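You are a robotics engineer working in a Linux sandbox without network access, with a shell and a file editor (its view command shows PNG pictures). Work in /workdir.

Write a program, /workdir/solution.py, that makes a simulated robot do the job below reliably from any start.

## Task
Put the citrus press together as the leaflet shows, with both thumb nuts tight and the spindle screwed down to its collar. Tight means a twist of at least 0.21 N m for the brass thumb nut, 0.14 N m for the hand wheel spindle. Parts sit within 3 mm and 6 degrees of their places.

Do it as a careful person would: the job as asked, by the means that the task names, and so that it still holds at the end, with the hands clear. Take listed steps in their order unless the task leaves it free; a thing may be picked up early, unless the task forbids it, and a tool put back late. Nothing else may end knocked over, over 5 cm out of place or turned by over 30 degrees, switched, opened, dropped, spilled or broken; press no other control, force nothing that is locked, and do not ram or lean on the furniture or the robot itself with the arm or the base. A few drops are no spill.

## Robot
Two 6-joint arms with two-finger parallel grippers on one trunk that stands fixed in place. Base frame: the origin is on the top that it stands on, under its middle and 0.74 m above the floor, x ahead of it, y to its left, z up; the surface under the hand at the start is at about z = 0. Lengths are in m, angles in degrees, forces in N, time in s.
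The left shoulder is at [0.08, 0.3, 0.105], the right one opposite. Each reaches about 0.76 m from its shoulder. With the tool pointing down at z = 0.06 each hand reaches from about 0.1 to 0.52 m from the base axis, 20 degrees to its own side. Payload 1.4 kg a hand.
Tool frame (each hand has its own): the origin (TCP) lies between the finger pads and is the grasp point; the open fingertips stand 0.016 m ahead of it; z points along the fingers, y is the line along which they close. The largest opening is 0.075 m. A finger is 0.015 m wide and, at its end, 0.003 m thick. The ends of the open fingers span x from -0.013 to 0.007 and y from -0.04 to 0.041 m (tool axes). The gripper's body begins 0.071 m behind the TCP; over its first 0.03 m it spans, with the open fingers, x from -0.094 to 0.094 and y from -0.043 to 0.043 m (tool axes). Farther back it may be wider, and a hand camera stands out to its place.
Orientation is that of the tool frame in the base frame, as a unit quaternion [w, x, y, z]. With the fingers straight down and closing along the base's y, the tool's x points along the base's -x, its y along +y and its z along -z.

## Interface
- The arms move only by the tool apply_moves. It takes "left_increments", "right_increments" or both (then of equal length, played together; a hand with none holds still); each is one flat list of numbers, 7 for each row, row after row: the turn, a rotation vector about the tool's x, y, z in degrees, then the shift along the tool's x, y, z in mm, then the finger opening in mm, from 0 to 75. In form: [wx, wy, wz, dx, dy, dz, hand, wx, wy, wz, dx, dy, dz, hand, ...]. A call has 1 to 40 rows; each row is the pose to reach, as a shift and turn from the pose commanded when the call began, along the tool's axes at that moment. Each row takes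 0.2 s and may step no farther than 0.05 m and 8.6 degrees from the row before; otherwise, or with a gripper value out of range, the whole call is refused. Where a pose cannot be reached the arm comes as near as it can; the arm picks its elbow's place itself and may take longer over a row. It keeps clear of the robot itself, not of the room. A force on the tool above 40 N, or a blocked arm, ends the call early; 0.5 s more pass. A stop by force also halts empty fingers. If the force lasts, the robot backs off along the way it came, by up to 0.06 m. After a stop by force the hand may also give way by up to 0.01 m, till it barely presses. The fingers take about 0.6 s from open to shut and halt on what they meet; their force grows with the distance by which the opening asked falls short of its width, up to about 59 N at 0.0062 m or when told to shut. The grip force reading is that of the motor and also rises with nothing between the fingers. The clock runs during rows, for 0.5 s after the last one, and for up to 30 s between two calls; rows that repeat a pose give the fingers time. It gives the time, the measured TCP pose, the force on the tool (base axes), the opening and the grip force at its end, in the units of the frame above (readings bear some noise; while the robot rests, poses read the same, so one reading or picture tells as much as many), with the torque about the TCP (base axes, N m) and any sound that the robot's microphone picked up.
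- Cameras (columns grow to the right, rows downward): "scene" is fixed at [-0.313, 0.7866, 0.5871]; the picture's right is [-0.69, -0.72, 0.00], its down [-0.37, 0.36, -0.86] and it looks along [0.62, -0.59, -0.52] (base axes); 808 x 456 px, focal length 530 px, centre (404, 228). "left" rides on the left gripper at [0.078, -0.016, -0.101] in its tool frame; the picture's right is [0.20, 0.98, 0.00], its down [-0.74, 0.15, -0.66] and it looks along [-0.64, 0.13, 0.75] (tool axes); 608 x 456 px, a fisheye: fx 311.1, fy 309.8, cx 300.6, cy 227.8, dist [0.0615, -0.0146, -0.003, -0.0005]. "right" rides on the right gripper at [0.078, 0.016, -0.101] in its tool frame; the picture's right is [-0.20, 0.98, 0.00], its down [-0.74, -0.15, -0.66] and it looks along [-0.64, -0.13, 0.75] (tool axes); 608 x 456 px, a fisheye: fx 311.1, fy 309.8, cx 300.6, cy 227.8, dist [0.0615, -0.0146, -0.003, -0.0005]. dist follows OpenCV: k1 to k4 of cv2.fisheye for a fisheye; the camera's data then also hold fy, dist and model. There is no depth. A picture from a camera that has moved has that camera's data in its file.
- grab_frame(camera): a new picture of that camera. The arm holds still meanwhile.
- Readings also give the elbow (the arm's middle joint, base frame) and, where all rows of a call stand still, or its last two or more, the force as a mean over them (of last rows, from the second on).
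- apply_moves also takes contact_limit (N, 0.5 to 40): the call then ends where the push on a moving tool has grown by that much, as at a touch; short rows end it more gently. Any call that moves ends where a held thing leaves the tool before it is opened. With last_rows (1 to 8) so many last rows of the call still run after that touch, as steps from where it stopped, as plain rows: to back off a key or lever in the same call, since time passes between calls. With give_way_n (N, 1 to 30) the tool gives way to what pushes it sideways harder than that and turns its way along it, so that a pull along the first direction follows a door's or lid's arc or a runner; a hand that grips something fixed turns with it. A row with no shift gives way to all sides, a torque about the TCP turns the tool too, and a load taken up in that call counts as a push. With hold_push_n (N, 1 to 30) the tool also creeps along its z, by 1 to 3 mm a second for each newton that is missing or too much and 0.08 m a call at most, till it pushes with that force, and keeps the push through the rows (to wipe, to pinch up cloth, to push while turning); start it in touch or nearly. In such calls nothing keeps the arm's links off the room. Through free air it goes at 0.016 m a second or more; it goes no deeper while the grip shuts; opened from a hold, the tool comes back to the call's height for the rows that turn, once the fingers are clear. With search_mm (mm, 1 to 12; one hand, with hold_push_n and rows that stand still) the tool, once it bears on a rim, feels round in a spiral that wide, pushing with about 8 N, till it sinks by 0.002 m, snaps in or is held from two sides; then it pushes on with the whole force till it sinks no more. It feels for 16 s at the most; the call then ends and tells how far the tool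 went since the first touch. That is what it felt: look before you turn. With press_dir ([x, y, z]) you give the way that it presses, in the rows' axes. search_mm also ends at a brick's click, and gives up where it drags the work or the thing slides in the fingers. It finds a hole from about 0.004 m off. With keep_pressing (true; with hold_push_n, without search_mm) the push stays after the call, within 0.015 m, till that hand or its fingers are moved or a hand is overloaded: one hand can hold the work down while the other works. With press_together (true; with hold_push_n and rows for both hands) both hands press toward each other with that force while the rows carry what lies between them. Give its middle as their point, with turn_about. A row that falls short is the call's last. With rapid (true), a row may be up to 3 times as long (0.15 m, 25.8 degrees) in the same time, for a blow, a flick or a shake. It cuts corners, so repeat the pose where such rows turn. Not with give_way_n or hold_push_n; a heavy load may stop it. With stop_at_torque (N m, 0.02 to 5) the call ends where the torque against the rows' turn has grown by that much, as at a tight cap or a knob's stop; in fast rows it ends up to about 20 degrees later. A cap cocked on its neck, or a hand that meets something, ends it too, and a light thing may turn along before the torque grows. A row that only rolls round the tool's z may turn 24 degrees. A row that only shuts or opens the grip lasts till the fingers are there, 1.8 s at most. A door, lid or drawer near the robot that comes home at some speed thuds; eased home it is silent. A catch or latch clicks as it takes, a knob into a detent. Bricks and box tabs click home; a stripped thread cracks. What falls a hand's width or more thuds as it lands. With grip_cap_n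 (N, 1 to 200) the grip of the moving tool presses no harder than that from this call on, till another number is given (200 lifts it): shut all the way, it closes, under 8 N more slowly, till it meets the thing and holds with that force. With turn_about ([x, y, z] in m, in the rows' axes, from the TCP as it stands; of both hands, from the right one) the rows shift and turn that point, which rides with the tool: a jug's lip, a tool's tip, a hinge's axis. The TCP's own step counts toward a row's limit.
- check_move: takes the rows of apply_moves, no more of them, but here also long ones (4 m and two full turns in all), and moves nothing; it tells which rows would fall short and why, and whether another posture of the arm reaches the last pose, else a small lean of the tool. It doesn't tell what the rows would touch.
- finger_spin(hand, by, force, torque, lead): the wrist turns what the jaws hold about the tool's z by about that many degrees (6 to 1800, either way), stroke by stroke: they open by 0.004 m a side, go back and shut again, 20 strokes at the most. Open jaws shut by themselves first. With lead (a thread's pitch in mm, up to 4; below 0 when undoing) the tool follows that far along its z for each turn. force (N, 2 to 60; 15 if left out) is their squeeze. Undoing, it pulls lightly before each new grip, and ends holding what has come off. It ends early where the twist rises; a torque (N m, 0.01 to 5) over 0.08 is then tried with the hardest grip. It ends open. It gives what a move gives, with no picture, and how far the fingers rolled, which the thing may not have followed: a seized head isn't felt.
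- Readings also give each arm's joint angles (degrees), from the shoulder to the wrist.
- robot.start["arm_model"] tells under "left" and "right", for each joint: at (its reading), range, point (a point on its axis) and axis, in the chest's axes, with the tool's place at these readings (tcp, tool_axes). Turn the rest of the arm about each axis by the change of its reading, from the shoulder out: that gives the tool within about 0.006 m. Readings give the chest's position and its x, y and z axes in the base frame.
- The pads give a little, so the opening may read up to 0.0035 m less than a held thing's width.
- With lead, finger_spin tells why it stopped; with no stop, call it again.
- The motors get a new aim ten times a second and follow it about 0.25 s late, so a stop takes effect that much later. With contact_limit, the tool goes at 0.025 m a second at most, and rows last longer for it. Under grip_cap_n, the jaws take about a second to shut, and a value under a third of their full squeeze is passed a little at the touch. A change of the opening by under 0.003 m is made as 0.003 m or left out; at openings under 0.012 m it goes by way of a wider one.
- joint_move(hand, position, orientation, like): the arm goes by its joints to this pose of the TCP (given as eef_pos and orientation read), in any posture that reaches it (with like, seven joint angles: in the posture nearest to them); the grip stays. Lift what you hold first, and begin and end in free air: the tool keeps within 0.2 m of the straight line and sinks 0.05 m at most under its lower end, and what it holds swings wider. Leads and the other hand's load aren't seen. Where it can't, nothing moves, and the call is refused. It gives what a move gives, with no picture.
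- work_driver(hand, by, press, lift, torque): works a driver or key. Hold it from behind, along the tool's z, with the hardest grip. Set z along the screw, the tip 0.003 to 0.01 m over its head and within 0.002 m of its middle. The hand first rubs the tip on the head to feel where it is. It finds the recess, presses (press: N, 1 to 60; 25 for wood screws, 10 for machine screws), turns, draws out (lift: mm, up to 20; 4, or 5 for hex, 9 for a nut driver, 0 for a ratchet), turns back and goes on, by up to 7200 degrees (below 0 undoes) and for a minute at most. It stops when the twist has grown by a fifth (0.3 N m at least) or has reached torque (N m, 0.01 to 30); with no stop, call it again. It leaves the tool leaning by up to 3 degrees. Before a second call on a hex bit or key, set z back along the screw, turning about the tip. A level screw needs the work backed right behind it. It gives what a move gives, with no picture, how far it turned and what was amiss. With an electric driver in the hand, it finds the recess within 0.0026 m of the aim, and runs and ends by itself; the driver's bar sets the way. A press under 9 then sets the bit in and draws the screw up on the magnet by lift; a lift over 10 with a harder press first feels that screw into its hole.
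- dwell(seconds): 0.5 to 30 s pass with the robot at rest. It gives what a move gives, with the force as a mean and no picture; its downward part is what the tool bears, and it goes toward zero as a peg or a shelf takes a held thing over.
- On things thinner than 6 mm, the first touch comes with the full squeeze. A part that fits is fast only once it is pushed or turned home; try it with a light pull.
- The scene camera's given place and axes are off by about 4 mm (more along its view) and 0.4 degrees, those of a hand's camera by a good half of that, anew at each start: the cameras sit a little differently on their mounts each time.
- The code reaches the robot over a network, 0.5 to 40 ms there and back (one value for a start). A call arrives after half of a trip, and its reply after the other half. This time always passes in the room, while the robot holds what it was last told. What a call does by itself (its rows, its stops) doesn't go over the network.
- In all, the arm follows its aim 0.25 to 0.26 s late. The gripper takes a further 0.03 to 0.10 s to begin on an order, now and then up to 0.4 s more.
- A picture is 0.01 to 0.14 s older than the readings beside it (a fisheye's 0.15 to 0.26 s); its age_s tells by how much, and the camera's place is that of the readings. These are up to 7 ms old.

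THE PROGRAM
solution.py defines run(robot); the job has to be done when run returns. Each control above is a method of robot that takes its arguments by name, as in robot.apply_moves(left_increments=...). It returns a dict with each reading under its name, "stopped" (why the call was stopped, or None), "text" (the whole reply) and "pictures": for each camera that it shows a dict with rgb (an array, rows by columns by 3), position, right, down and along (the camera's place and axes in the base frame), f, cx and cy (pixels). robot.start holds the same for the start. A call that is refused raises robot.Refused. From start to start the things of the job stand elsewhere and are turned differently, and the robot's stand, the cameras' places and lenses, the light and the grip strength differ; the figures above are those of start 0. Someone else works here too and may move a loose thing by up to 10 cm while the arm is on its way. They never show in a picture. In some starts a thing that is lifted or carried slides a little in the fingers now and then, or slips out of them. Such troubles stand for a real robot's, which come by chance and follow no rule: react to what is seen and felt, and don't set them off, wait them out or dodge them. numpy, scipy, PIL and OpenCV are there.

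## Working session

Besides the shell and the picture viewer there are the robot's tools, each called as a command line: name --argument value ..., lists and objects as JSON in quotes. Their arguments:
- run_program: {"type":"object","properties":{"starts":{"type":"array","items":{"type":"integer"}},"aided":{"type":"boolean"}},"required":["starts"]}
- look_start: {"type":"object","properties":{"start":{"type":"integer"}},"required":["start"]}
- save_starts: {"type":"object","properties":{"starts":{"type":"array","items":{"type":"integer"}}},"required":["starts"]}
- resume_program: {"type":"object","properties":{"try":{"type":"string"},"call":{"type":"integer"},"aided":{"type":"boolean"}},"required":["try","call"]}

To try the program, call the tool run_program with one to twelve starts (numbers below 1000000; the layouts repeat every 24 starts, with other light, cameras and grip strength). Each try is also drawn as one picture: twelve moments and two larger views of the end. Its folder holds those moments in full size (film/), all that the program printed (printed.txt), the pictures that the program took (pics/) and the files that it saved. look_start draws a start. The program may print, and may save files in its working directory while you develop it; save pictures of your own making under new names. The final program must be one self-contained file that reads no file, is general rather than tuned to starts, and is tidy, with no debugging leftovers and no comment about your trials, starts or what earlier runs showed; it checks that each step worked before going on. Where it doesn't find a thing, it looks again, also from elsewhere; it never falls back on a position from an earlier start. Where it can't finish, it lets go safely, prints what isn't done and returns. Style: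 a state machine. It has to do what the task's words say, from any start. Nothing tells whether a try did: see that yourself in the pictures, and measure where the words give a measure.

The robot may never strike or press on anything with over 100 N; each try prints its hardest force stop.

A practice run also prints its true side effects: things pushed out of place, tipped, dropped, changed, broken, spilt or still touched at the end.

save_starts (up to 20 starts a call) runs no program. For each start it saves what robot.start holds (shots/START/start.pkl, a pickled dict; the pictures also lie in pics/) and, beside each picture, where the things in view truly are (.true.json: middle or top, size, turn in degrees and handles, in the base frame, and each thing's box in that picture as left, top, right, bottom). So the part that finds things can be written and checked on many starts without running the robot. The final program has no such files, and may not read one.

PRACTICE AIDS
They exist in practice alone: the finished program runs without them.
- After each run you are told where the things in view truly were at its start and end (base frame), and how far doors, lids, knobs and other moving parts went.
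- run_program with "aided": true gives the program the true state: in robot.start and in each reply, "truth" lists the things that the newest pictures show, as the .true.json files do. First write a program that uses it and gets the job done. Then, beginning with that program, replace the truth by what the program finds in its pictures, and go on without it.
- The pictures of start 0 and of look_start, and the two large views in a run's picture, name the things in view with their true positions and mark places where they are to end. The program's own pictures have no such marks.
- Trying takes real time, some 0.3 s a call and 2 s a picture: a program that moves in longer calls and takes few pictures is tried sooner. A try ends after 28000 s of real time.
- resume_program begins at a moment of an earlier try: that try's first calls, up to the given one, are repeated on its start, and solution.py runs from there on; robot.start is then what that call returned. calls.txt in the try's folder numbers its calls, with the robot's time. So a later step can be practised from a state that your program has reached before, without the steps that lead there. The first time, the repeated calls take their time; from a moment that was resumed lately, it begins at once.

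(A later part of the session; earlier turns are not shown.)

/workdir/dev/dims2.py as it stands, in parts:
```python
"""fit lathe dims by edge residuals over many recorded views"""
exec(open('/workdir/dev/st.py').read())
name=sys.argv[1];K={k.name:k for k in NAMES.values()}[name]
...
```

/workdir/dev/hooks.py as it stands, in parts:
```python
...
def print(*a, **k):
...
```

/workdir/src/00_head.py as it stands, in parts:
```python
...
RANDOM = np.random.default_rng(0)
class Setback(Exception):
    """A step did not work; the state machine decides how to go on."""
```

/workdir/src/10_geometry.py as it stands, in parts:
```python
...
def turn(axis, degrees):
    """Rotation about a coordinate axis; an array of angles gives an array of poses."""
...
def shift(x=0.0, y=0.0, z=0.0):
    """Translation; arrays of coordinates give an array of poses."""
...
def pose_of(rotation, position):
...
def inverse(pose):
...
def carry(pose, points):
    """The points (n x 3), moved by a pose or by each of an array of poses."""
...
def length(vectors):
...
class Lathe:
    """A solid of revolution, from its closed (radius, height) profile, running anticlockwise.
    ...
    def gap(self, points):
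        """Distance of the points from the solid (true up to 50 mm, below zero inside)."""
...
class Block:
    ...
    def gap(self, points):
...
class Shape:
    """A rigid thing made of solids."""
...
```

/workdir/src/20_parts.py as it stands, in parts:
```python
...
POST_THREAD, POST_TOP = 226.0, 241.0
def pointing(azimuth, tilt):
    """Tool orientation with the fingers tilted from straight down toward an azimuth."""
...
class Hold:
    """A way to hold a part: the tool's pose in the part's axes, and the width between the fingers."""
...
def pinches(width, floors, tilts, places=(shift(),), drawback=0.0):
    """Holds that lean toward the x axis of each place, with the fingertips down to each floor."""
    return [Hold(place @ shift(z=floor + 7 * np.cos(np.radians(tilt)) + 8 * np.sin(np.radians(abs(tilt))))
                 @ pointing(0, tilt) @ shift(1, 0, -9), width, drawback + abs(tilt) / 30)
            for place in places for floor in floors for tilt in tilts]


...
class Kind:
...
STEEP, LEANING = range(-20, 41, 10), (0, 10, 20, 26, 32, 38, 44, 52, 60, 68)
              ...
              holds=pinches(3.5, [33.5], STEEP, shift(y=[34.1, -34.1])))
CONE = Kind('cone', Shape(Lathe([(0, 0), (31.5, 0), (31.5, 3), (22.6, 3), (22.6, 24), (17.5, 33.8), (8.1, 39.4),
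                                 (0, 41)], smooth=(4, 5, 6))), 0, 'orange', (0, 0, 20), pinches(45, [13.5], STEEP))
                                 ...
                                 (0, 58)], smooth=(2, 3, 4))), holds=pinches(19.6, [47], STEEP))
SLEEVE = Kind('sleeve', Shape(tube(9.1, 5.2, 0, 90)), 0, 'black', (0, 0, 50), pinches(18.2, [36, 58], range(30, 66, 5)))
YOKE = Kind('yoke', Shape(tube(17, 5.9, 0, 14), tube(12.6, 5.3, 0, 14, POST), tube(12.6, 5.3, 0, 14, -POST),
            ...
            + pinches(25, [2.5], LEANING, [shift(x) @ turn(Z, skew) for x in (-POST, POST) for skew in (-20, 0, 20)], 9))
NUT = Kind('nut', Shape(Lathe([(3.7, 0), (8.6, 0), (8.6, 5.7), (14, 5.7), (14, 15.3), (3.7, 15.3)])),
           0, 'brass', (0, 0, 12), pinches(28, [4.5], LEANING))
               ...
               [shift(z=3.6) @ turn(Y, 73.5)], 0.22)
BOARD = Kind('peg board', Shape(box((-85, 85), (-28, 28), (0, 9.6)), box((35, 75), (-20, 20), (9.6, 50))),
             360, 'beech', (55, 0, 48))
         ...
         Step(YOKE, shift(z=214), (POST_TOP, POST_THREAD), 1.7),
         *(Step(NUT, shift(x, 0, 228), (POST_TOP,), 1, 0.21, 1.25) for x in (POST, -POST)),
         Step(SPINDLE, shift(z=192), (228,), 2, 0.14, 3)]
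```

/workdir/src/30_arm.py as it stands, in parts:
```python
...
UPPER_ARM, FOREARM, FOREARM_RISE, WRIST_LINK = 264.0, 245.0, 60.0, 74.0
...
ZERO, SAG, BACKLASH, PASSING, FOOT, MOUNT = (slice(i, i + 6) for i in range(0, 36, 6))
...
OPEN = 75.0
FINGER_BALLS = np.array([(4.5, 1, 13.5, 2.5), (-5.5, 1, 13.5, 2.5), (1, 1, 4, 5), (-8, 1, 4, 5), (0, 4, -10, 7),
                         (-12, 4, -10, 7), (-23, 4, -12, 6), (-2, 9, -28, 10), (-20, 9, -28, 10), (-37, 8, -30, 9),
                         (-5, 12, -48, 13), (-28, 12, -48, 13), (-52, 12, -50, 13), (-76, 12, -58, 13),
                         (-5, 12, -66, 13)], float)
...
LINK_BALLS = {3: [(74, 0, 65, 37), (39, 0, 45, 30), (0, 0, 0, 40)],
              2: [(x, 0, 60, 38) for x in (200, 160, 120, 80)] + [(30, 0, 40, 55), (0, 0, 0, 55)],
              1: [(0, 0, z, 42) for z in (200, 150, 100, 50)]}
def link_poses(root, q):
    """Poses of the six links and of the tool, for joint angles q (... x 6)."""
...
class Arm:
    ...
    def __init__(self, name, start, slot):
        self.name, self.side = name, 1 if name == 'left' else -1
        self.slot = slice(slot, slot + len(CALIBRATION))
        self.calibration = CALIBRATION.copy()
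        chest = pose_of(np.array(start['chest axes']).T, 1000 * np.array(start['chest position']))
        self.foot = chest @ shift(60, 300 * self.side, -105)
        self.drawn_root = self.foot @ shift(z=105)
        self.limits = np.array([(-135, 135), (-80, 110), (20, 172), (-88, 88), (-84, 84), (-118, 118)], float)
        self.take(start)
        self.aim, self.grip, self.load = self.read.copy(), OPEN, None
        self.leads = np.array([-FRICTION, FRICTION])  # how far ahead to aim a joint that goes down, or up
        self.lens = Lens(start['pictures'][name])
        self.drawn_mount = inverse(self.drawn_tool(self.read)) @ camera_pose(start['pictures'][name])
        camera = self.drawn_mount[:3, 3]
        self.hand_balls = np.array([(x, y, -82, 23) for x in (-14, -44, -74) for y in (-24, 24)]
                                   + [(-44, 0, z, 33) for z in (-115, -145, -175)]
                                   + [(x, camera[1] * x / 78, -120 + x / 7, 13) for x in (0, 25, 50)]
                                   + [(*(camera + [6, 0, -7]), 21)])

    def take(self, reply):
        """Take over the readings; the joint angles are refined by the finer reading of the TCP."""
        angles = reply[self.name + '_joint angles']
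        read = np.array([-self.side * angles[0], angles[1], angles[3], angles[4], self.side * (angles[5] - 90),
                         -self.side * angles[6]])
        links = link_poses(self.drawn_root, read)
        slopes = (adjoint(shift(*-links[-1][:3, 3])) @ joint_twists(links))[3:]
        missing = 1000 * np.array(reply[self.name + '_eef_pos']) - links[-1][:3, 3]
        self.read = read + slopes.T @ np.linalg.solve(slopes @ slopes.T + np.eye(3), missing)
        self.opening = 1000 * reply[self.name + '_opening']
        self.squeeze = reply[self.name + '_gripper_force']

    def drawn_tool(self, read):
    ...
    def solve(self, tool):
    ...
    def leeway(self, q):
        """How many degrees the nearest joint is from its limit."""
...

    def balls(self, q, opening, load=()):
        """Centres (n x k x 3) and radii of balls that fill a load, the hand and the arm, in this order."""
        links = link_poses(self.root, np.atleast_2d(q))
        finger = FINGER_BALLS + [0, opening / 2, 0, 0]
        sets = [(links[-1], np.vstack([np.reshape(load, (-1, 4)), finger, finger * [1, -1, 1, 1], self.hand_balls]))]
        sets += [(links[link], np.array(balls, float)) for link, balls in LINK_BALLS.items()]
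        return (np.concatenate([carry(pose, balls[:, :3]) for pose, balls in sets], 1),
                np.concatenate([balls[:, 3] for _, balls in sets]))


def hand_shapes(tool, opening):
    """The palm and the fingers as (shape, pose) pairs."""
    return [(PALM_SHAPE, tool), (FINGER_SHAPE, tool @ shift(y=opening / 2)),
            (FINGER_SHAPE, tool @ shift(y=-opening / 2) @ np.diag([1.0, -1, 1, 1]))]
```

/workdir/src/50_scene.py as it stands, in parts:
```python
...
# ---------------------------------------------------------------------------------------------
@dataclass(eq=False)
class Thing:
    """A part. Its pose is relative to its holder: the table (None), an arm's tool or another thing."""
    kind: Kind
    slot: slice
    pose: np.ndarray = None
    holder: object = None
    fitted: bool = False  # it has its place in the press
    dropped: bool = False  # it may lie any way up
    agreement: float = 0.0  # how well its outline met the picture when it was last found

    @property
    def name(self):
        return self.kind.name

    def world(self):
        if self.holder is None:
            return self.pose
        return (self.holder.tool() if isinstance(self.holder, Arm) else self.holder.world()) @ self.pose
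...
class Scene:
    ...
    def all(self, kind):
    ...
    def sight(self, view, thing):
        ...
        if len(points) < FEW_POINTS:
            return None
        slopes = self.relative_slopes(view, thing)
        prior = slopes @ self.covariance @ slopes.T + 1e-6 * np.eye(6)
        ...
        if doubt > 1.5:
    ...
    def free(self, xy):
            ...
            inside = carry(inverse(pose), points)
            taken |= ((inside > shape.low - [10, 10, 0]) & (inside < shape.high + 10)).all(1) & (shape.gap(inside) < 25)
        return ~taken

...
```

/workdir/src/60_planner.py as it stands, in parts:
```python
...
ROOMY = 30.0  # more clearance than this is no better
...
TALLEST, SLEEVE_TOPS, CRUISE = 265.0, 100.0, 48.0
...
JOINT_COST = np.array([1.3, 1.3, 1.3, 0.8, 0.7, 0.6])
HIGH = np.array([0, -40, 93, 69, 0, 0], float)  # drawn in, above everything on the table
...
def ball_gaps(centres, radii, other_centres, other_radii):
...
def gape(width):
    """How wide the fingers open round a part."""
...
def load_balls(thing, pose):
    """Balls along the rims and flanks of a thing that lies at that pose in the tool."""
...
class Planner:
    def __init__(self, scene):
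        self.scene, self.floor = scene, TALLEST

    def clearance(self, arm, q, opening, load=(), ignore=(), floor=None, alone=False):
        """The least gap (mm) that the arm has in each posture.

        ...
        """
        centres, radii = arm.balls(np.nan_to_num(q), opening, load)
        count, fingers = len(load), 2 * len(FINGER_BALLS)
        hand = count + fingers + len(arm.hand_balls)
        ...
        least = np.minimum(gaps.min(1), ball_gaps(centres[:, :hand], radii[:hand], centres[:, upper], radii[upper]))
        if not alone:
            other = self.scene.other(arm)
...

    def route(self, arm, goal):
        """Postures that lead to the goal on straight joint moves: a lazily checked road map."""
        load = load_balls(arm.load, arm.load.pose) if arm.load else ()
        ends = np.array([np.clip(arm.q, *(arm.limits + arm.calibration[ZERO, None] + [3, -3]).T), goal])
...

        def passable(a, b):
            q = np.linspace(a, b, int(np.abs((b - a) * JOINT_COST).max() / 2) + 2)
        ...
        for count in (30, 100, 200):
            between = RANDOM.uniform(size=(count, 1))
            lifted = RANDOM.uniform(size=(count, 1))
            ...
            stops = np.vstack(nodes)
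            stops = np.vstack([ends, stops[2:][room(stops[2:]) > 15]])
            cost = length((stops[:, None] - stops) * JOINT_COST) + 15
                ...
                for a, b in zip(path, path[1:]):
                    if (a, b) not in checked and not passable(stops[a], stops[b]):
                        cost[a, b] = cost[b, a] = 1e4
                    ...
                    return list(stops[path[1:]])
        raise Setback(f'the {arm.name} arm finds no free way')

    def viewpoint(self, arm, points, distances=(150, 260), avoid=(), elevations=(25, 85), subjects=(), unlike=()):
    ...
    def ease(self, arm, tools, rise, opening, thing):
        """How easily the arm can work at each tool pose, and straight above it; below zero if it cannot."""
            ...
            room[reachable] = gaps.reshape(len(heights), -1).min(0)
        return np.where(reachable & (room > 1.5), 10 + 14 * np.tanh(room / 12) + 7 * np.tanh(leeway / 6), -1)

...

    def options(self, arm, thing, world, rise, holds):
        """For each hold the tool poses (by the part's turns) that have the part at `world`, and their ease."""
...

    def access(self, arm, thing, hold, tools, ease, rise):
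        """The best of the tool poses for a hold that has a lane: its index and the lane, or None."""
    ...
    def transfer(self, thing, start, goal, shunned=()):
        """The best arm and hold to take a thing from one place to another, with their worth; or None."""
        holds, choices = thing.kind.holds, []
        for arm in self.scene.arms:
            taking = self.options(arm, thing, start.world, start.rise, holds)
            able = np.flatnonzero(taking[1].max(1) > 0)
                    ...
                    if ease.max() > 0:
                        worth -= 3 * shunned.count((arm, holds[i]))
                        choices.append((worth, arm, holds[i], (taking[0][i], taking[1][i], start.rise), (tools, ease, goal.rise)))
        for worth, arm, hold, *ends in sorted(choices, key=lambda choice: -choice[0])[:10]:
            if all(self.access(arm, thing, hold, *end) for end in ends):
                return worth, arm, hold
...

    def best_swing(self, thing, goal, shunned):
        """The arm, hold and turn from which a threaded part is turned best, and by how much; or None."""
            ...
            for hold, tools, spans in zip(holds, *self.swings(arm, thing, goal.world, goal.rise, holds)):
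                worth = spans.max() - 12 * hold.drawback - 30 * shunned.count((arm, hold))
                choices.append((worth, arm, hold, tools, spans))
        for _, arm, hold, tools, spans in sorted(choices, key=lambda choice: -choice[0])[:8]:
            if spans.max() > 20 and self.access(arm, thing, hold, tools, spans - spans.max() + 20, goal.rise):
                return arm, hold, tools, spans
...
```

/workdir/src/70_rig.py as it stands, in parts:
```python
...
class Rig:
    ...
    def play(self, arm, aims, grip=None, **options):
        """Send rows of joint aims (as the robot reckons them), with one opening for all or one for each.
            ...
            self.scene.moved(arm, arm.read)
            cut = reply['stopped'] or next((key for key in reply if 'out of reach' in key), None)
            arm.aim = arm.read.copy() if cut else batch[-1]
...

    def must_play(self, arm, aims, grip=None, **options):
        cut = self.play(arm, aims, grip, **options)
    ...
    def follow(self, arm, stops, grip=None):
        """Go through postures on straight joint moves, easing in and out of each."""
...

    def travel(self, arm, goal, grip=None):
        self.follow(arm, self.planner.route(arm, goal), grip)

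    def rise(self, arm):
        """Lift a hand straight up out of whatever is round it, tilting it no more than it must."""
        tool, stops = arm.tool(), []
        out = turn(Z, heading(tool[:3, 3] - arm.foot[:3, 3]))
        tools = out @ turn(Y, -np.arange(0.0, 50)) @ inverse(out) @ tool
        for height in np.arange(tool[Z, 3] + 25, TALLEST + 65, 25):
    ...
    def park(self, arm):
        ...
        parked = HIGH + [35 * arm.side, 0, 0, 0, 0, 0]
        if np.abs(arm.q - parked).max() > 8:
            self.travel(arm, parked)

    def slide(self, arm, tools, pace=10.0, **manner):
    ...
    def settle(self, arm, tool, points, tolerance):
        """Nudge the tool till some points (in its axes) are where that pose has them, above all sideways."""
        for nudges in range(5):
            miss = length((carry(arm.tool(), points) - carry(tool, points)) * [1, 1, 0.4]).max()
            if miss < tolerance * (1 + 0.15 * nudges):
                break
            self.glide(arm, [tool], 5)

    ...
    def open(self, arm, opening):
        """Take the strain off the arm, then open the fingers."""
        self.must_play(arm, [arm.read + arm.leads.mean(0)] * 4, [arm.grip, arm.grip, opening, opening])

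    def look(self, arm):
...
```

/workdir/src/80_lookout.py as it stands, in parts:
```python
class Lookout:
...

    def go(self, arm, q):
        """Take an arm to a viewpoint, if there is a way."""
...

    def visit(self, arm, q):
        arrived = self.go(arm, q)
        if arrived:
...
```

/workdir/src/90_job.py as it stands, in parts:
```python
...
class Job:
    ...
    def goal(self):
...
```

```bash
cd /workdir && cp -r src src_v5 && cat > dev/ed.py <<'EOF'
class Ed:
    def __init__(s,p): s.p='/workdir/'+p;s.s=open(s.p).read()
    def __enter__(s): return s
    def __exit__(s,t,*a):
        if t is None: open(s.p,'w').write(s.s)
    def r(s,a,b):
        assert s.s.count(a)==1,(s.s.count(a),a);s.s=s.s.replace(a,b)
    def span(s,a,b,new):
        assert s.s.count(a)==1,(s.s.count(a),a);i=s.s.index(a);j=s.s.index(b,i+1) if b else len(s.s);s.s=s.s[:i]+new+s.s[j:]
EOF
cat > /tmp/e1.py <<'EOF'
import sys;sys.path.insert(0,'/workdir/dev');from ed import Ed
with Ed('src/20_parts.py') as e:
    e.span('    return [Hold(place @ shift(z=floor','@dataclass(eq=False)\nclass Kind','''    sines, cosines = np.sin(np.radians(tilts)), np.cos(np.radians(tilts))
    return [Hold(place @ shift(4.5 * sin, 0, floor + 7 * cos + 8 * abs(sin)) @ pointing(0, tilt) @ shift(1, 0, -9),
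                 width, drawback + abs(tilt) / 30)
            for place in places for floor in floors for tilt, sin, cos in zip(tilts, sines, cosines)]


''')
    e.span("CONE = Kind(","SLEEVE = Kind",'''CONE = Kind('cone', Shape(Lathe([(0, 0), (31.5, 0), (31.5, 2.5), (22.8, 2.5), (22.7, 23.5), (17.4, 33.2), (7.8, 39),
                                 (0, 41)], smooth=(4, 5, 6))), 0, 'orange', (0, 0, 20), pinches(45, [13.5], STEEP))
DOME = Kind('dome', Shape(Lathe([(0, 0), (30.7, 0), (30.7, 25.3), (27.1, 32.9), (22.4, 39.6), (9.8, 45.5), (9.7, 58),
                                 (0, 58)], smooth=(2, 3, 4))), holds=pinches(19.6, [46], STEEP))
''')
    e.span("NUT = Kind(","BOARD = Kind",'''NUT = Kind('nut', Shape(Lathe([(3.9, 0), (8.5, 0), (8.5, 5.2), (13.9, 5.2), (13.9, 15.6), (3.9, 15.6)])),
           0, 'brass', (0, 0, 12), pinches(28, [4.5], LEANING))
SPINDLE = Kind('spindle', Shape(Lathe([(0, 0), (4.1, 0), (5.3, 6), (5.3, 38), (11, 38), (11, 43), (5.9, 43), (5.9, 62.8),
                                       (24, 62.8), (24, 77.4), (0, 77.4)], smooth=(2, 8, 9))),
               0, 'black', (0, 0, 69),
               pinches(48, [58], range(36, 101, 8))
               + [Hold(shift(23, 0, 70) @ turn(Y, -90) @ turn(Z, roll), 15.5, 0) for roll in (90, -90)],
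               [shift(z=3.9) @ turn(Y, 72)], 0.27)
''')
    e.span("@dataclass(eq=False)\nclass Step","STEPS = ",'''@dataclass
class Thread:
    pitch: float
    twist: float  # N m that make it tight
    grip: float  # N with which the pads slip at about twice that twist


@dataclass(eq=False)
class Step:
    """A step of the leaflet: a part and its seat, in the base's axes."""
    kind: Kind
    seat: np.ndarray
    narrows: tuple  # the heights at which it has to find its way in, from the top down
    play: float  # how far to the side it may be there
    thread: Thread = None


''')
    e.r("(POST_TOP,), 1, 0.21, 1.25)","(POST_TOP,), 1, Thread(1.25, 0.21, 200))")
    e.r("Step(SPINDLE, shift(z=192), (228,), 2, 0.14, 3)]","Step(SPINDLE, shift(z=190), (228,), 2, Thread(3, 0.14, 22))]")
with Ed('src/30_arm.py') as e:
    e.r("        self.aim, self.grip, self.load = self.read.copy(), OPEN, None\n","        self.aim, self.grip, self.load = self.read.copy(), OPEN, None\n        self.ahead = []  # postures that it is about to take\n")
    e.r("        self.squeeze = reply[self.name + '_gripper_force']\n","        self.force, self.torque = np.array(reply[self.name + '_force']), np.array(reply[self.name + '_ft_torque'])\n")
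    e.span("    def balls(self, q","def hand_shapes",'''    def hand(self, opening):
        """Balls (centre in the tool's axes, and radius) that fill the fingers and the rest of the hand."""
        finger = FINGER_BALLS + [0, opening / 2, 0, 0]
        return np.vstack([finger, finger * [1, -1, 1, 1], self.hand_balls])

    def balls(self, q, opening, load=()):
        """Centres (n x k x 3) and radii of balls that fill a load, the hand and the arm, in this order."""
        links = link_poses(self.root, np.atleast_2d(q))
        sets = [(links[-1], np.vstack([np.reshape(load, (-1, 4)), self.hand(opening)]))]
        sets += [(links[link], np.array(balls, float)) for link, balls in LINK_BALLS.items()]
        return (np.concatenate([carry(pose, balls[:, :3]) for pose, balls in sets], 1),
                np.concatenate([balls[:, 3] for _, balls in sets]))

    def body_gap(self, q):
        """The gap between the hand and the robot's body as the robot guards it: by its readings, with open fingers."""
        links, hand = link_poses(shift(z=105), np.atleast_2d(q) - self.calibration[ZERO]), self.hand(OPEN)
        x, y, z = np.moveaxis(carry(links[-1], hand[:, :3]), -1, 0)
        across, sideways, up = np.moveaxis(carry(inverse(links[1]) @ links[-1], hand[:, :3]), -1, 0)
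        from_middle = np.abs(y + 300 * self.side)
        capsules = ((across, sideways, up, 43), (across, sideways, up - np.clip(up, 0, UPPER_ARM), 35),
                    (x + 60, from_middle, np.maximum(z - 200, 0), 34),
                    (*np.maximum([np.abs(x) - 19, np.abs(from_middle - 300) - 96, z - 51], 0), 12))
        return (np.min([np.sqrt(a * a + b * b + c * c) - radius for a, b, c, radius in capsules], 0) - hand[:, 3]).min(1)


''')
with Ed('src/50_scene.py') as e:
    e.r("& (shape.gap(inside) < 25)","& (shape.gap(inside) < 35)")
with Ed('src/60_planner.py') as e:
    e.r("        self.scene, self.floor = scene, TALLEST\n","        self.scene, self.floor = scene, TALLEST\n        self.shunned = []  # arms and tool poses with which something has gone wrong\n")
    e.r("        centres, radii = arm.balls(np.nan_to_num(q), opening, load)\n","        reachable, q = np.atleast_1d(arm.leeway(q)) > 0, np.nan_to_num(q)\n        centres, radii = arm.balls(q, opening, load)\n")
    e.span("        if not alone:","        load = load_balls(arm.load",'''        least = np.minimum(least, 2 * arm.body_gap(q) - 15)
        if not alone:
            other = self.scene.other(arm)
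            other_centres, other_radii = other.balls(np.vstack([other.q, *other.ahead]), OPEN)
            for posture in other_centres:
                least = np.minimum(least, ball_gaps(centres, radii, posture, other_radii) - 18)
        return np.where(reachable, np.minimum(least, ROOMY), -ROOMY)

    def route(self, arm, goal):
        """Postures that lead to the goal on straight joint moves, by a lazily checked road map; or None."""
''')
    e.span("        def passable(a, b):","            between = RANDOM",'''        def passable(a, b, margin):
            q = np.linspace(a, b, int(np.abs((b - a) * JOINT_COST).max() / 2) + 2)
            from_ends = np.abs((q[:, None] - ends) * JOINT_COST).max(2)
            return (room(q) >= np.minimum((end_room - 2 + np.maximum(from_ends - 4, 0) / 2).min(1), margin)).all()

        if passable(*ends, 20):
            return [goal]
        high = np.array([HIGH + [end[0], 0, 0, 0, 0, 0] for end in ends])
        nodes = [ends] + [ends + share * (high - ends) for share in (0.25, 0.5, 1)] + [high + [0, -18, 14, 8, 0, 0]]
        nodes += [arm.solve(shift(z=rise) @ arm.tool(ends)) for rise in (40, 90, 150)]
        nodes += [ends - [0, back, 0, 0, 0, 0] for back in (12, 25)]
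        for count, margin in ((30, 20), (100, 20), (150, 12)):
''')
    e.r("room(stops[2:]) > 15]","room(stops[2:]) > margin - 5]")
    e.r("not passable(stops[a], stops[b]):","not passable(stops[a], stops[b], margin):")
    e.r("        raise Setback(f'the {arm.name} arm finds no free way')\n","        return None\n")
    e.span("        return np.where(reachable & (room > 1.5)","    def options(",'''        ease = 10 + 14 * np.tanh(room / 12) + 7 * np.tanh(leeway / 6)
        for shunned in (tool for owner, tool in self.shunned if owner is arm):
            alike = (tools[:, :3, :3] * shunned[:3, :3]).sum((1, 2)) > 1 + 2 * np.cos(np.radians(22))
            ease[alike & (length(tools[:, :3, 3] - shunned[:3, 3]) < 60)] *= 0.65
        return np.where(reachable & (room > 1.5), ease, -1)

    def widest(self, arm, tool, rise, thing, width):
        """The widest opening that is of use round a part, as far as there is room for it."""
        q = arm.solve(shift(z=np.linspace(0, rise, 4)) @ tool)
        for opening in np.minimum(width + np.array([20, 14]), OPEN):
            if self.clearance(arm, q, opening, ignore=[thing]).min() >= min(self.clearance(arm, q, gape(width), ignore=[thing]).min(), 6):
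                return max(opening, gape(width))
        return gape(width)

    def lane(self, arm, tool, opening, thing=None, hold=None, alone=True):
        """Tool poses on a straight way from a tight place to a roomier one; None if there is none."""
        load = load_balls(thing, inverse(hold)) if thing else ()
        ways = np.vstack([pointing(np.arange(0, 360, 15), tilt)[:, :3, Z] for tilt in (90, 125)] + [(0, 0, 1)])
        ways = np.vstack([ways, tool[:3, X], -tool[:3, X], -tool[:3, Z]])
        ways = ways[ways[:, Z] > -0.3]

        def room(tools):
            return self.clearance(arm, arm.solve(tools), opening, load, [thing], self.floor, alone)

        first = room(tool[None])[0]
        least, best, most = np.full(len(ways), ROOMY), [], first
        for distance in np.arange(12, 290, 12):
            if most > 19 or not len(ways):
                break
            tools = pose_of(np.eye(3), distance * ways) @ tool
            gaps = room(tools)
            least = np.minimum(least, gaps)
            keep = least > min(first - 1.5, 4)
            choice = np.argmax(np.where(least >= least.max() - 3, np.minimum(gaps, 20) + least / 10, -ROOMY))
            if keep[choice] and gaps[choice] > min(most + 1, 19):
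                best, most = [tools[choice]], gaps[choice]
            ways, least = ways[keep], least[keep]
        return best if most > 11 else None

''')
    e.span("    def access(self","        holds, choices = thing.kind.holds, []\n        for arm in self.scene.arms:\n            taking",'''    def accesses(self, arm, thing, hold, tools, ease, rise):
        """Those of the tool poses for a hold that have a lane, the easiest first: each index with its lane."""
        for index in np.argsort(-ease)[:6]:
            if ease[index] > 0:
                lane = self.lane(arm, shift(z=rise) @ tools[index], gape(hold.width), thing, hold.tool)
                if lane is not None:
                    yield index, lane

    def transfer(self, thing, start, goal):
        """The best arm and hold to take a thing from one place to another, with their worth; or None."""
''')
    e.r("                        worth -= 3 * shunned.count((arm, holds[i]))\n","")
    e.r("all(self.access(arm, thing, hold, *end) for end in ends)","all(any(self.accesses(arm, thing, hold, *end)) for end in ends)")
    e.r("def best_swing(self, thing, goal, shunned):","def best_swing(self, thing, goal):")
    e.r("                worth = spans.max() - 12 * hold.drawback - 30 * shunned.count((arm, hold))\n                choices.append((worth, arm, hold, tools, spans))","                choices.append((spans.max() - 12 * hold.drawback, arm, hold, tools, spans))")
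    e.r("self.access(arm, thing, hold, tools, spans - spans.max() + 20, goal.rise):","any(self.accesses(arm, thing, hold, tools, spans - spans.max() + 20, goal.rise)):")
with Ed('src/70_rig.py') as e:
    e.span("            cut = reply['stopped'] or next","    def must_play",'''            short = next((f'{key}: {reply[key]}' for key in reply if 'out of reach' in key), None)
            if reply['stopped'] or short:
                # A stop sets the aim to the reading; before a row that is out of reach, the aim stays at the last one.
                passed = np.vstack([arm.aim, batch])
                misses = np.abs(passed - arm.read).max(1)
                arm.aim = arm.read.copy() if reply['stopped'] or misses.min() > 1.3 else passed[misses.argmin()]
                return reply['stopped'] or short
            arm.aim = batch[-1]
        return None

''')
    e.span("    def travel(self","    def rise(",'''    def travel(self, arm, goal, grip=None):
        """Take an arm to a posture, if there is a free way. Returns whether there is."""
        stops = self.planner.route(arm, goal)
        if stops:
            self.follow(arm, stops, grip)
        return bool(stops)

''')
    e.r('''        if np.abs(arm.q - parked).max() > 8:
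            self.travel(arm, parked)
''','''        if np.abs(arm.q - parked).max() > 8 and not self.travel(arm, parked):
            print(f'The {arm.name} arm finds no free way to draw in.')
''')
    e.r('''above all sideways."""
        for nudges in range(5):''','''above all sideways.

        Returns by how much they still miss.
        """
        for nudges in range(6):''')
    e.r('''            if miss < tolerance * (1 + 0.15 * nudges):
                break
''','''            if miss < tolerance * (1 + 0.15 * nudges) or nudges == 5:
                return miss
''')
    e.r('''        self.must_play(arm, [arm.read + arm.leads.mean(0)] * 4, [arm.grip, arm.grip, opening, opening])
''','''        if self.play(arm, [arm.read + arm.leads.mean(0)] * 4, [arm.grip, arm.grip, opening, opening]):
            self.play(arm, [arm.aim] * 3, opening)
''')
with Ed('src/80_lookout.py') as e:
    e.span("    def go(self","    def visit(","")
    e.r("arrived = self.go(arm, q)","arrived = self.rig.travel(arm, q, OPEN)")
EOF
python3 /tmp/e1.py
```

```text
(no output)
```

```bash
cd /workdir && ls -la . src dev && wc -l src/* && cat build.sh && cat src/00_head.py src/10_geometry.py
```

```text
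.:
total 164
drwxr-xr-x 10 agent agent   4096 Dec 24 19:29 .
drwxr-xr-x 22 root  root    4096 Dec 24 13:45 ..
drwxr-xr-x  2 agent agent   4096 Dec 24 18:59 __pycache__
-rwxr-xr-x  1 agent agent    290 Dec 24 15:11 build.sh
drwxr-xr-x  2 agent agent   4096 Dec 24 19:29 dev
drwxr-xr-x  2 agent agent   4096 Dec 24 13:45 pics
drwxr-xr-x 50 agent agent   4096 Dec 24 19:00 runs
drwxr-xr-x 26 agent agent   4096 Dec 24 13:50 shots
-rw-r--r--  1 agent agent 118260 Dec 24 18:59 solution.py
drwxr-xr-x  2 agent agent   4096 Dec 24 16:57 src
drwxr-xr-x  2 agent agent   4096 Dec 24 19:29 src_v5
drwxr-xr-x  3 agent agent   4096 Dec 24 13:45 start0

dev:
total 252
drwxr-xr-x  2 agent agent 4096 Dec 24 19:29 .
drwxr-xr-x 10 agent agent 4096 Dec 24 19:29 ..
-rw-r--r--  1 agent agent 4798 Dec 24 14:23 ba.py
-rw-r--r--  1 agent agent  693 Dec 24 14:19 camfit.py
-rw-r--r--  1 agent agent 9380 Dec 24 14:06 cams.pkl
-rw-r--r--  1 agent agent  837 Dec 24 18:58 cuts.py
-rw-r--r--  1 agent agent 1884 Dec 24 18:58 cuts2.py
-rw-r--r--  1 agent agent 1113 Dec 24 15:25 det.py
-rw-r--r--  1 agent agent 1725 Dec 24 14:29 dims.pkl
-rw-r--r--  1 agent agent 2032 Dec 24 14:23 dims.py
-rw-r--r--  1 agent agent 2985 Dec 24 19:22 dims2.py
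-rw-r--r--  1 agent agent  413 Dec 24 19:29 ed.py
-rw-r--r--  1 agent agent 2435 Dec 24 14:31 em2.py
-rw-r--r--  1 agent agent  884 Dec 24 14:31 em3.py
-rw-r--r--  1 agent agent 1036 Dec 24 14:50 em4.py
-rw-r--r--  1 agent agent  798 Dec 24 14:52 em5.py
-rw-r--r--  1 agent agent 1695 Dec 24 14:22 errmodel.py
-rw-r--r--  1 agent agent 1617 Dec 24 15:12 fake.py
-rw-r--r--  1 agent agent 1579 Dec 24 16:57 fake2.py
-rw-r--r--  1 agent agent 1449 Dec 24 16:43 feas.py
-rw-r--r--  1 agent agent 3767 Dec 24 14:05 fit0.py
-rw-r--r--  1 agent agent 1331 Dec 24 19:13 g1.py
-rw-r--r--  1 agent agent 6275 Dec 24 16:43 hooks.py
-rw-r--r--  1 agent agent 1103 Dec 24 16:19 jl.py
-rw-r--r--  1 agent agent 1494 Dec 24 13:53 kin.py
-rw-r--r--  1 agent agent 2267 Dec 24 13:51 lay.py
-rw-r--r--  1 agent agent 5187 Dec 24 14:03 lib0.py
-rw-r--r--  1 agent agent 3991 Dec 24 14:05 mask_left.png
-rw-r--r--  1 agent agent 3461 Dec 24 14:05 mask_right.png
-rw-r--r--  1 agent agent 3936 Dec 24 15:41 off.py
-rw-r--r--  1 agent agent 3546 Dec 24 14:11 plan0.py
-rw-r--r--  1 agent agent 1756 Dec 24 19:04 probe.py
-rw-r--r--  1 agent agent  611 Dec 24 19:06 probe2.py
-rw-r--r--  1 agent agent 1229 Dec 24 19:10 probe3.py
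-rw-r--r--  1 agent agent 1447 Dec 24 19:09 probe4.py
-rw-r--r--  1 agent agent  611 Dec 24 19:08 probe5.py
-rw-r--r--  1 agent agent 1446 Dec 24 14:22 prof.py
-rw-r--r--  1 agent agent 1150 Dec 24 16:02 see.py
-rw-r--r--  1 agent agent 1160 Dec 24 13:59 show.py
-rw-r--r--  1 agent agent 1012 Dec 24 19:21 sp0.py
-rw-r--r--  1 agent agent 1502 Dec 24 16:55 spd.py
-rw-r--r--  1 agent agent 1137 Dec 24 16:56 spd2.py
-rw-r--r--  1 agent agent  731 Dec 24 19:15 st.py
-rw-r--r--  1 agent agent 2059 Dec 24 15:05 survey_opt.py
-rw-r--r--  1 agent agent  569 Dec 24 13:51 t1.py
-rw-r--r--  1 agent agent 2048 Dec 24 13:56 t2.py
-rw-r--r--  1 agent agent 2437 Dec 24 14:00 t3.py
-rw-r--r--  1 agent agent 1298 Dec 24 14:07 t4.py
-rw-r--r--  1 agent agent 1591 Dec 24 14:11 t5.py
-rw-r--r--  1 agent agent 1123 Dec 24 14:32 t6.py
-rw-r--r--  1 agent agent 2484 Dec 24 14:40 t7.py
-rw-r--r--  1 agent agent 2008 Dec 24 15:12 t8.py
-rw-r--r--  1 agent agent 6142 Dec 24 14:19 vis0.py
-rw-r--r--  1 agent agent 2390 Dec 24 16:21 x1.py
-rw-r--r--  1 agent agent 1616 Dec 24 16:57 x2.py
-rw-r--r--  1 agent agent 1420 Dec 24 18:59 x3.py
-rw-r--r--  1 agent agent 1032 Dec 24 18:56 xs.py

src:
total 140
drwxr-xr-x  2 agent agent  4096 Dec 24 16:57 .
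drwxr-xr-x 10 agent agent  4096 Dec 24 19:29 ..
-rw-r--r--  1 agent agent  1009 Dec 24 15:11 00_head.py
-rw-r--r--  1 agent agent  9277 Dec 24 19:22 10_geometry.py
-rw-r--r--  1 agent agent  6860 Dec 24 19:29 20_parts.py
-rw-r--r--  1 agent agent 12066 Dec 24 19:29 30_arm.py
-rw-r--r--  1 agent agent 13510 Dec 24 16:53 40_vision.py
-rw-r--r--  1 agent agent 17191 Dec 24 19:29 50_scene.py
-rw-r--r--  1 agent agent 18046 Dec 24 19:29 60_planner.py
-rw-r--r--  1 agent agent  8658 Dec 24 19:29 70_rig.py
-rw-r--r--  1 agent agent  3298 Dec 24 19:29 80_lookout.py
-rw-r--r--  1 agent agent 23862 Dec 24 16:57 90_job.py
    30 src/00_head.py
   225 src/10_geometry.py
   121 src/20_parts.py
   220 src/30_arm.py
   229 src/40_vision.py
   332 src/50_scene.py
   316 src/60_planner.py
   167 src/70_rig.py
    69 src/80_lookout.py
   495 src/90_job.py
  2204 total
#!/bin/bash
# ./build.sh            -> final solution.py
# ./build.sh dev [test] -> solution.py with logging hooks (and a test file)
cd /workdir
cat src/*.py > solution.py
if [ "$1" = dev ]; then cat dev/hooks.py $2 >> solution.py; fi
python3 -m py_compile solution.py && wc -l solution.py
"""Put the citrus press together with two arms.

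The program is a state machine (class Job, at the end). It rests on three layers:

* Scene: a Kalman filter over the arms' calibration and the pose of every part. It is fed by
  fitting the parts' outlines to the edges in the hand cameras' pictures.
* Planner: grasps, viewpoints and routes that keep clear of everything in the scene.
* Rig: motion with allowance for the joints' friction, and pictures.

Lengths are in mm and angles in degrees. Poses are 4 x 4 matrices. A twist is a rotation vector
followed by a shift.
"""
from dataclasses import dataclass, field
from functools import lru_cache

import cv2
import numpy as np
from scipy.ndimage import distance_transform_edt
from scipy.sparse.csgraph import dijkstra
from scipy.spatial import ConvexHull
from scipy.spatial.transform import Rotation

cv2.setNumThreads(1)
RANDOM = np.random.default_rng(0)


class Setback(Exception):
    """A step did not work; the state machine decides how to go on."""


# ---------------------------------------------------------------------------------------------
# Poses and solids
# ---------------------------------------------------------------------------------------------
X, Y, Z = 0, 1, 2


def turn(axis, degrees):
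    """Rotation about a coordinate axis; an array of angles gives an array of poses."""
    angle = np.radians(degrees)
    i, j = (axis + 1) % 3, (axis + 2) % 3
    pose = np.zeros(np.shape(angle) + (4, 4))
    pose[..., axis, axis] = pose[..., 3, 3] = 1
    pose[..., i, i] = pose[..., j, j] = np.cos(angle)
    pose[..., j, i] = np.sin(angle)
    pose[..., i, j] = -pose[..., j, i]
    return pose


def shift(x=0.0, y=0.0, z=0.0):
    """Translation; arrays of coordinates give an array of poses."""
    offset = np.stack(np.broadcast_arrays(x, y, z), -1)
    pose = turn(Z, np.zeros(offset.shape[:-1]))
    pose[..., :3, 3] = offset
    return pose


def pose_of(rotation, position):
    pose = shift(*np.moveaxis(np.asarray(position, float), -1, 0))
    pose[..., :3, :3] = rotation
    return pose


def inverse(pose):
    back = np.swapaxes(pose[..., :3, :3], -1, -2)
    return pose_of(back, -(back @ pose[..., :3, 3:])[..., 0])


def carry(pose, points):
    """The points (n x 3), moved by a pose or by each of an array of poses."""
    return np.asarray(points, float) @ np.swapaxes(pose[..., :3, :3], -1, -2) + pose[..., None, :3, 3]


def twisted(twist):
    twist = np.asarray(twist, float)
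    return pose_of(Rotation.from_rotvec(twist[..., :3], degrees=True).as_matrix(), twist[..., 3:])


def twist_of(pose):
    spin = Rotation.from_matrix(pose[..., :3, :3]).as_rotvec(degrees=True)
    return np.concatenate([spin, pose[..., :3, 3]], -1)


def adjoint(pose):
    """The matrix that takes a twist in the pose's own axes to the outer frame."""
    rotation = pose[:3, :3]
    lever = np.radians(np.cross(pose[:3, 3], rotation.T).T)
    return np.block([[rotation, np.zeros((3, 3))], [lever, rotation]])


def length(vectors):
    return np.sqrt(np.einsum('...i,...i', vectors, vectors))


def unit(vectors):
    return vectors / np.maximum(length(vectors), 1e-9)[..., None]


def heading(vector):
    return np.degrees(np.arctan2(vector[..., 1], vector[..., 0]))


def angle_between(a, b):
    return np.degrees(np.arccos(np.clip((unit(a) * unit(b)).sum(-1), -1, 1)))


def along(start, end, spacing):
    """Points spread over a straight edge, with its direction at each."""
    count = max(1, int(round(length(end - start) / spacing)))
    points = start + ((np.arange(count) + 0.5) / count)[:, None] * (end - start)
    return points, np.tile(unit(end - start), (count, 1))


SKIN = 0.8  # a surface this near before a point does not hide it


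class Lathe:
    """A solid of revolution, from its closed (radius, height) profile, running anticlockwise.

    The corners listed in `smooth` show an edge only where they are part of the silhouette.
    """

    def __init__(self, profile, x=0.0, smooth=()):
        self.profile = np.array(profile, float)
        self.at = np.array([x, 0.0, 0.0])
        self.smooth = smooth
        self.low = self.profile[:, 1].min()
        self.radius, self.high = self.profile.max(0)
        inside = np.zeros((int(2 * (self.high - self.low)) + 201, int(2 * self.radius) + 101), np.uint8)
        cv2.fillPoly(inside, [np.round(2 * (self.profile + [0, 50 - self.low])).astype(np.int32)], 1)
        self.gaps = (distance_transform_edt(1 - inside) - distance_transform_edt(inside)) / 2

    def corners(self):
        return self.at + [(x, y, z) for x in (-self.radius, self.radius)
                          for y in (-self.radius, self.radius) for z in (self.low, self.high)]

    def gap(self, points):
        """Distance of the points from the solid (true up to 50 mm, below zero inside)."""
        row = np.clip(2 * (points[:, 2] - self.low) + 100.5, 0, self.gaps.shape[0] - 1)
        column = np.minimum(2 * np.hypot(points[:, 0] - self.at[0], points[:, 1]) + 0.5, self.gaps.shape[1] - 1)
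        return self.gaps[row.astype(int), column.astype(int)]

    def outline(self, eye, spacing):
        """Points and directions along the rims, and along the flanks as seen from the eye."""
        pieces, eye = [], eye - self.at
        for index, (radius, height) in enumerate(self.profile):
            if radius > 0:
                count = 4 * max(2, int(round(np.pi * radius / spacing / 2)))
                angle = (np.arange(count) + 0.5) * 2 * np.pi / count
                if index in self.smooth:
                    dr, dz = np.diff(self.profile[index - 1:index + 2], axis=0).T
                    facing = np.outer(eye[0] * np.cos(angle) + eye[1] * np.sin(angle) - radius, dz) - (eye[2] - height) * dr
                    angle = angle[facing.prod(1) < 0]
                cos, sin = np.cos(angle), np.sin(angle)
                pieces.append((np.c_[radius * cos, radius * sin, 0 * sin + height], np.c_[-sin, cos, 0 * sin]))
        for (r0, z0), (r1, z1) in zip(self.profile, self.profile[1:]):
            if z1 - z0 < 1.5 or r0 + r1 == 0:
                continue
            grazing = (r0 + (r1 - r0) * (eye[2] - z0) / (z1 - z0)) / max(np.hypot(eye[0], eye[1]), 1e-6)
            if abs(grazing) < 1:
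                for angle in np.arctan2(eye[1], eye[0]) + np.arccos(grazing) * np.array([1, -1]):
                    cos, sin = np.cos(angle), np.sin(angle)
                    pieces.append(along(np.array([r0 * cos, r0 * sin, z0]), np.array([r1 * cos, r1 * sin, z1]), spacing))
        points, directions = map(np.vstack, zip(*pieces))
        return points + self.at, directions

    def hides(self, eye, points):
        """Whether the solid lies between the eye and each point."""
        ray, eye = points - eye, eye - self.at
        reach = length(ray)[:, None]
        dx, dy, dz = (ray / reach).T[:, :, None]
        (r0, z0), (r1, z1) = self.profile.T, np.roll(self.profile, -1, 0).T
        flat = z0 == z1
        slope = (r1 - r0) / np.where(flat, 1, z1 - z0)
        radius = r0 + slope * (eye[2] - z0)
        a = dx * dx + dy * dy - (slope * dz) ** 2
        b = eye[0] * dx + eye[1] * dy - radius * slope * dz
        root = b * b - a * (eye[0] ** 2 + eye[1] ** 2 - radius ** 2)
        with np.errstate(divide='ignore', invalid='ignore'):
            run = (z0 - eye[2]) / dz
            hit = flat & (run > 0) & (run < reach - SKIN)
            across = np.hypot(eye[0] + run * dx, eye[1] + run * dy)
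            hit &= (across - r0) * (across - r1) < 0
            for sign in (1, -1):
                run = (sign * np.sqrt(root) - b) / a
                height = eye[2] + run * dz
                hit |= ~flat & (run > 0) & (run < reach - SKIN) & ((height - z0) * (height - z1) < 0)
        return hit.any(1)


class Block:
    """A convex solid with flat faces, from its corners."""

    def __init__(self, corners):
        self.points = np.array(corners, float)
        self.faces = np.unique(ConvexHull(self.points).equations.round(6), axis=0)
        touching = np.abs(self.points @ self.faces[:, :3].T + self.faces[:, 3]) < 1e-2
        self.edges = np.argwhere(np.triu(touching.astype(int) @ touching.T >= 2, 1))

    def corners(self):
        return self.points

    def gap(self, points):
        return (points @ self.faces[:, :3].T + self.faces[:, 3]).max(1)

    def outline(self, eye, spacing):
        return tuple(map(np.vstack, zip(*[along(*self.points[edge], spacing) for edge in self.edges])))

    def hides(self, eye, points):
        ray = points - eye
        reach = length(ray)
        closing = (ray / reach[:, None]) @ self.faces[:, :3].T
        run = -(self.faces[:, :3] @ eye + self.faces[:, 3]) / np.where(closing == 0, 1e-12, closing)
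        enter = np.where(closing < 0, run, 0).max(1)
        return enter < np.minimum(np.where(closing < 0, np.inf, run).min(1), reach) - SKIN


def box(x, y, z):
    return Block([(i, j, k) for i in x for j in y for k in z])


def tube(outer, inner, low, high, x=0.0):
    return Lathe([(inner, low), (outer, low), (outer, high), (inner, high)], x)


class Shape:
    """A rigid thing made of solids."""

    def __init__(self, *solids):
        self.solids = solids
        corners = np.vstack([solid.corners() for solid in solids])
        self.low, self.high = corners.min(0), corners.max(0)
        self.middle = (self.low + self.high) / 2
        self.size = length(self.high - self.low) / 2

    def gap(self, points):
        return np.min([solid.gap(points) for solid in self.solids], 0)

    def hides(self, eye, points):
        ray = unit(points - eye)
        passing = np.flatnonzero(length(np.cross(ray, self.middle - eye)) < self.size)
        hidden = np.zeros(len(points), bool)
        if len(passing):
            hidden[passing] = np.any([solid.hides(eye, points[passing]) for solid in self.solids], 0)
        return hidden

    def edges(self, eye, spacing):
        return tuple(map(np.vstack, zip(*[solid.outline(eye, spacing) for solid in self.solids])))

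    def outline(self, eye, spacing):
        """The edge points that the thing itself does not hide, with their directions."""
        points, directions = self.edges(eye, spacing)
        shown = ~self.hides(eye, points)
        return points[shown], directions[shown]
```

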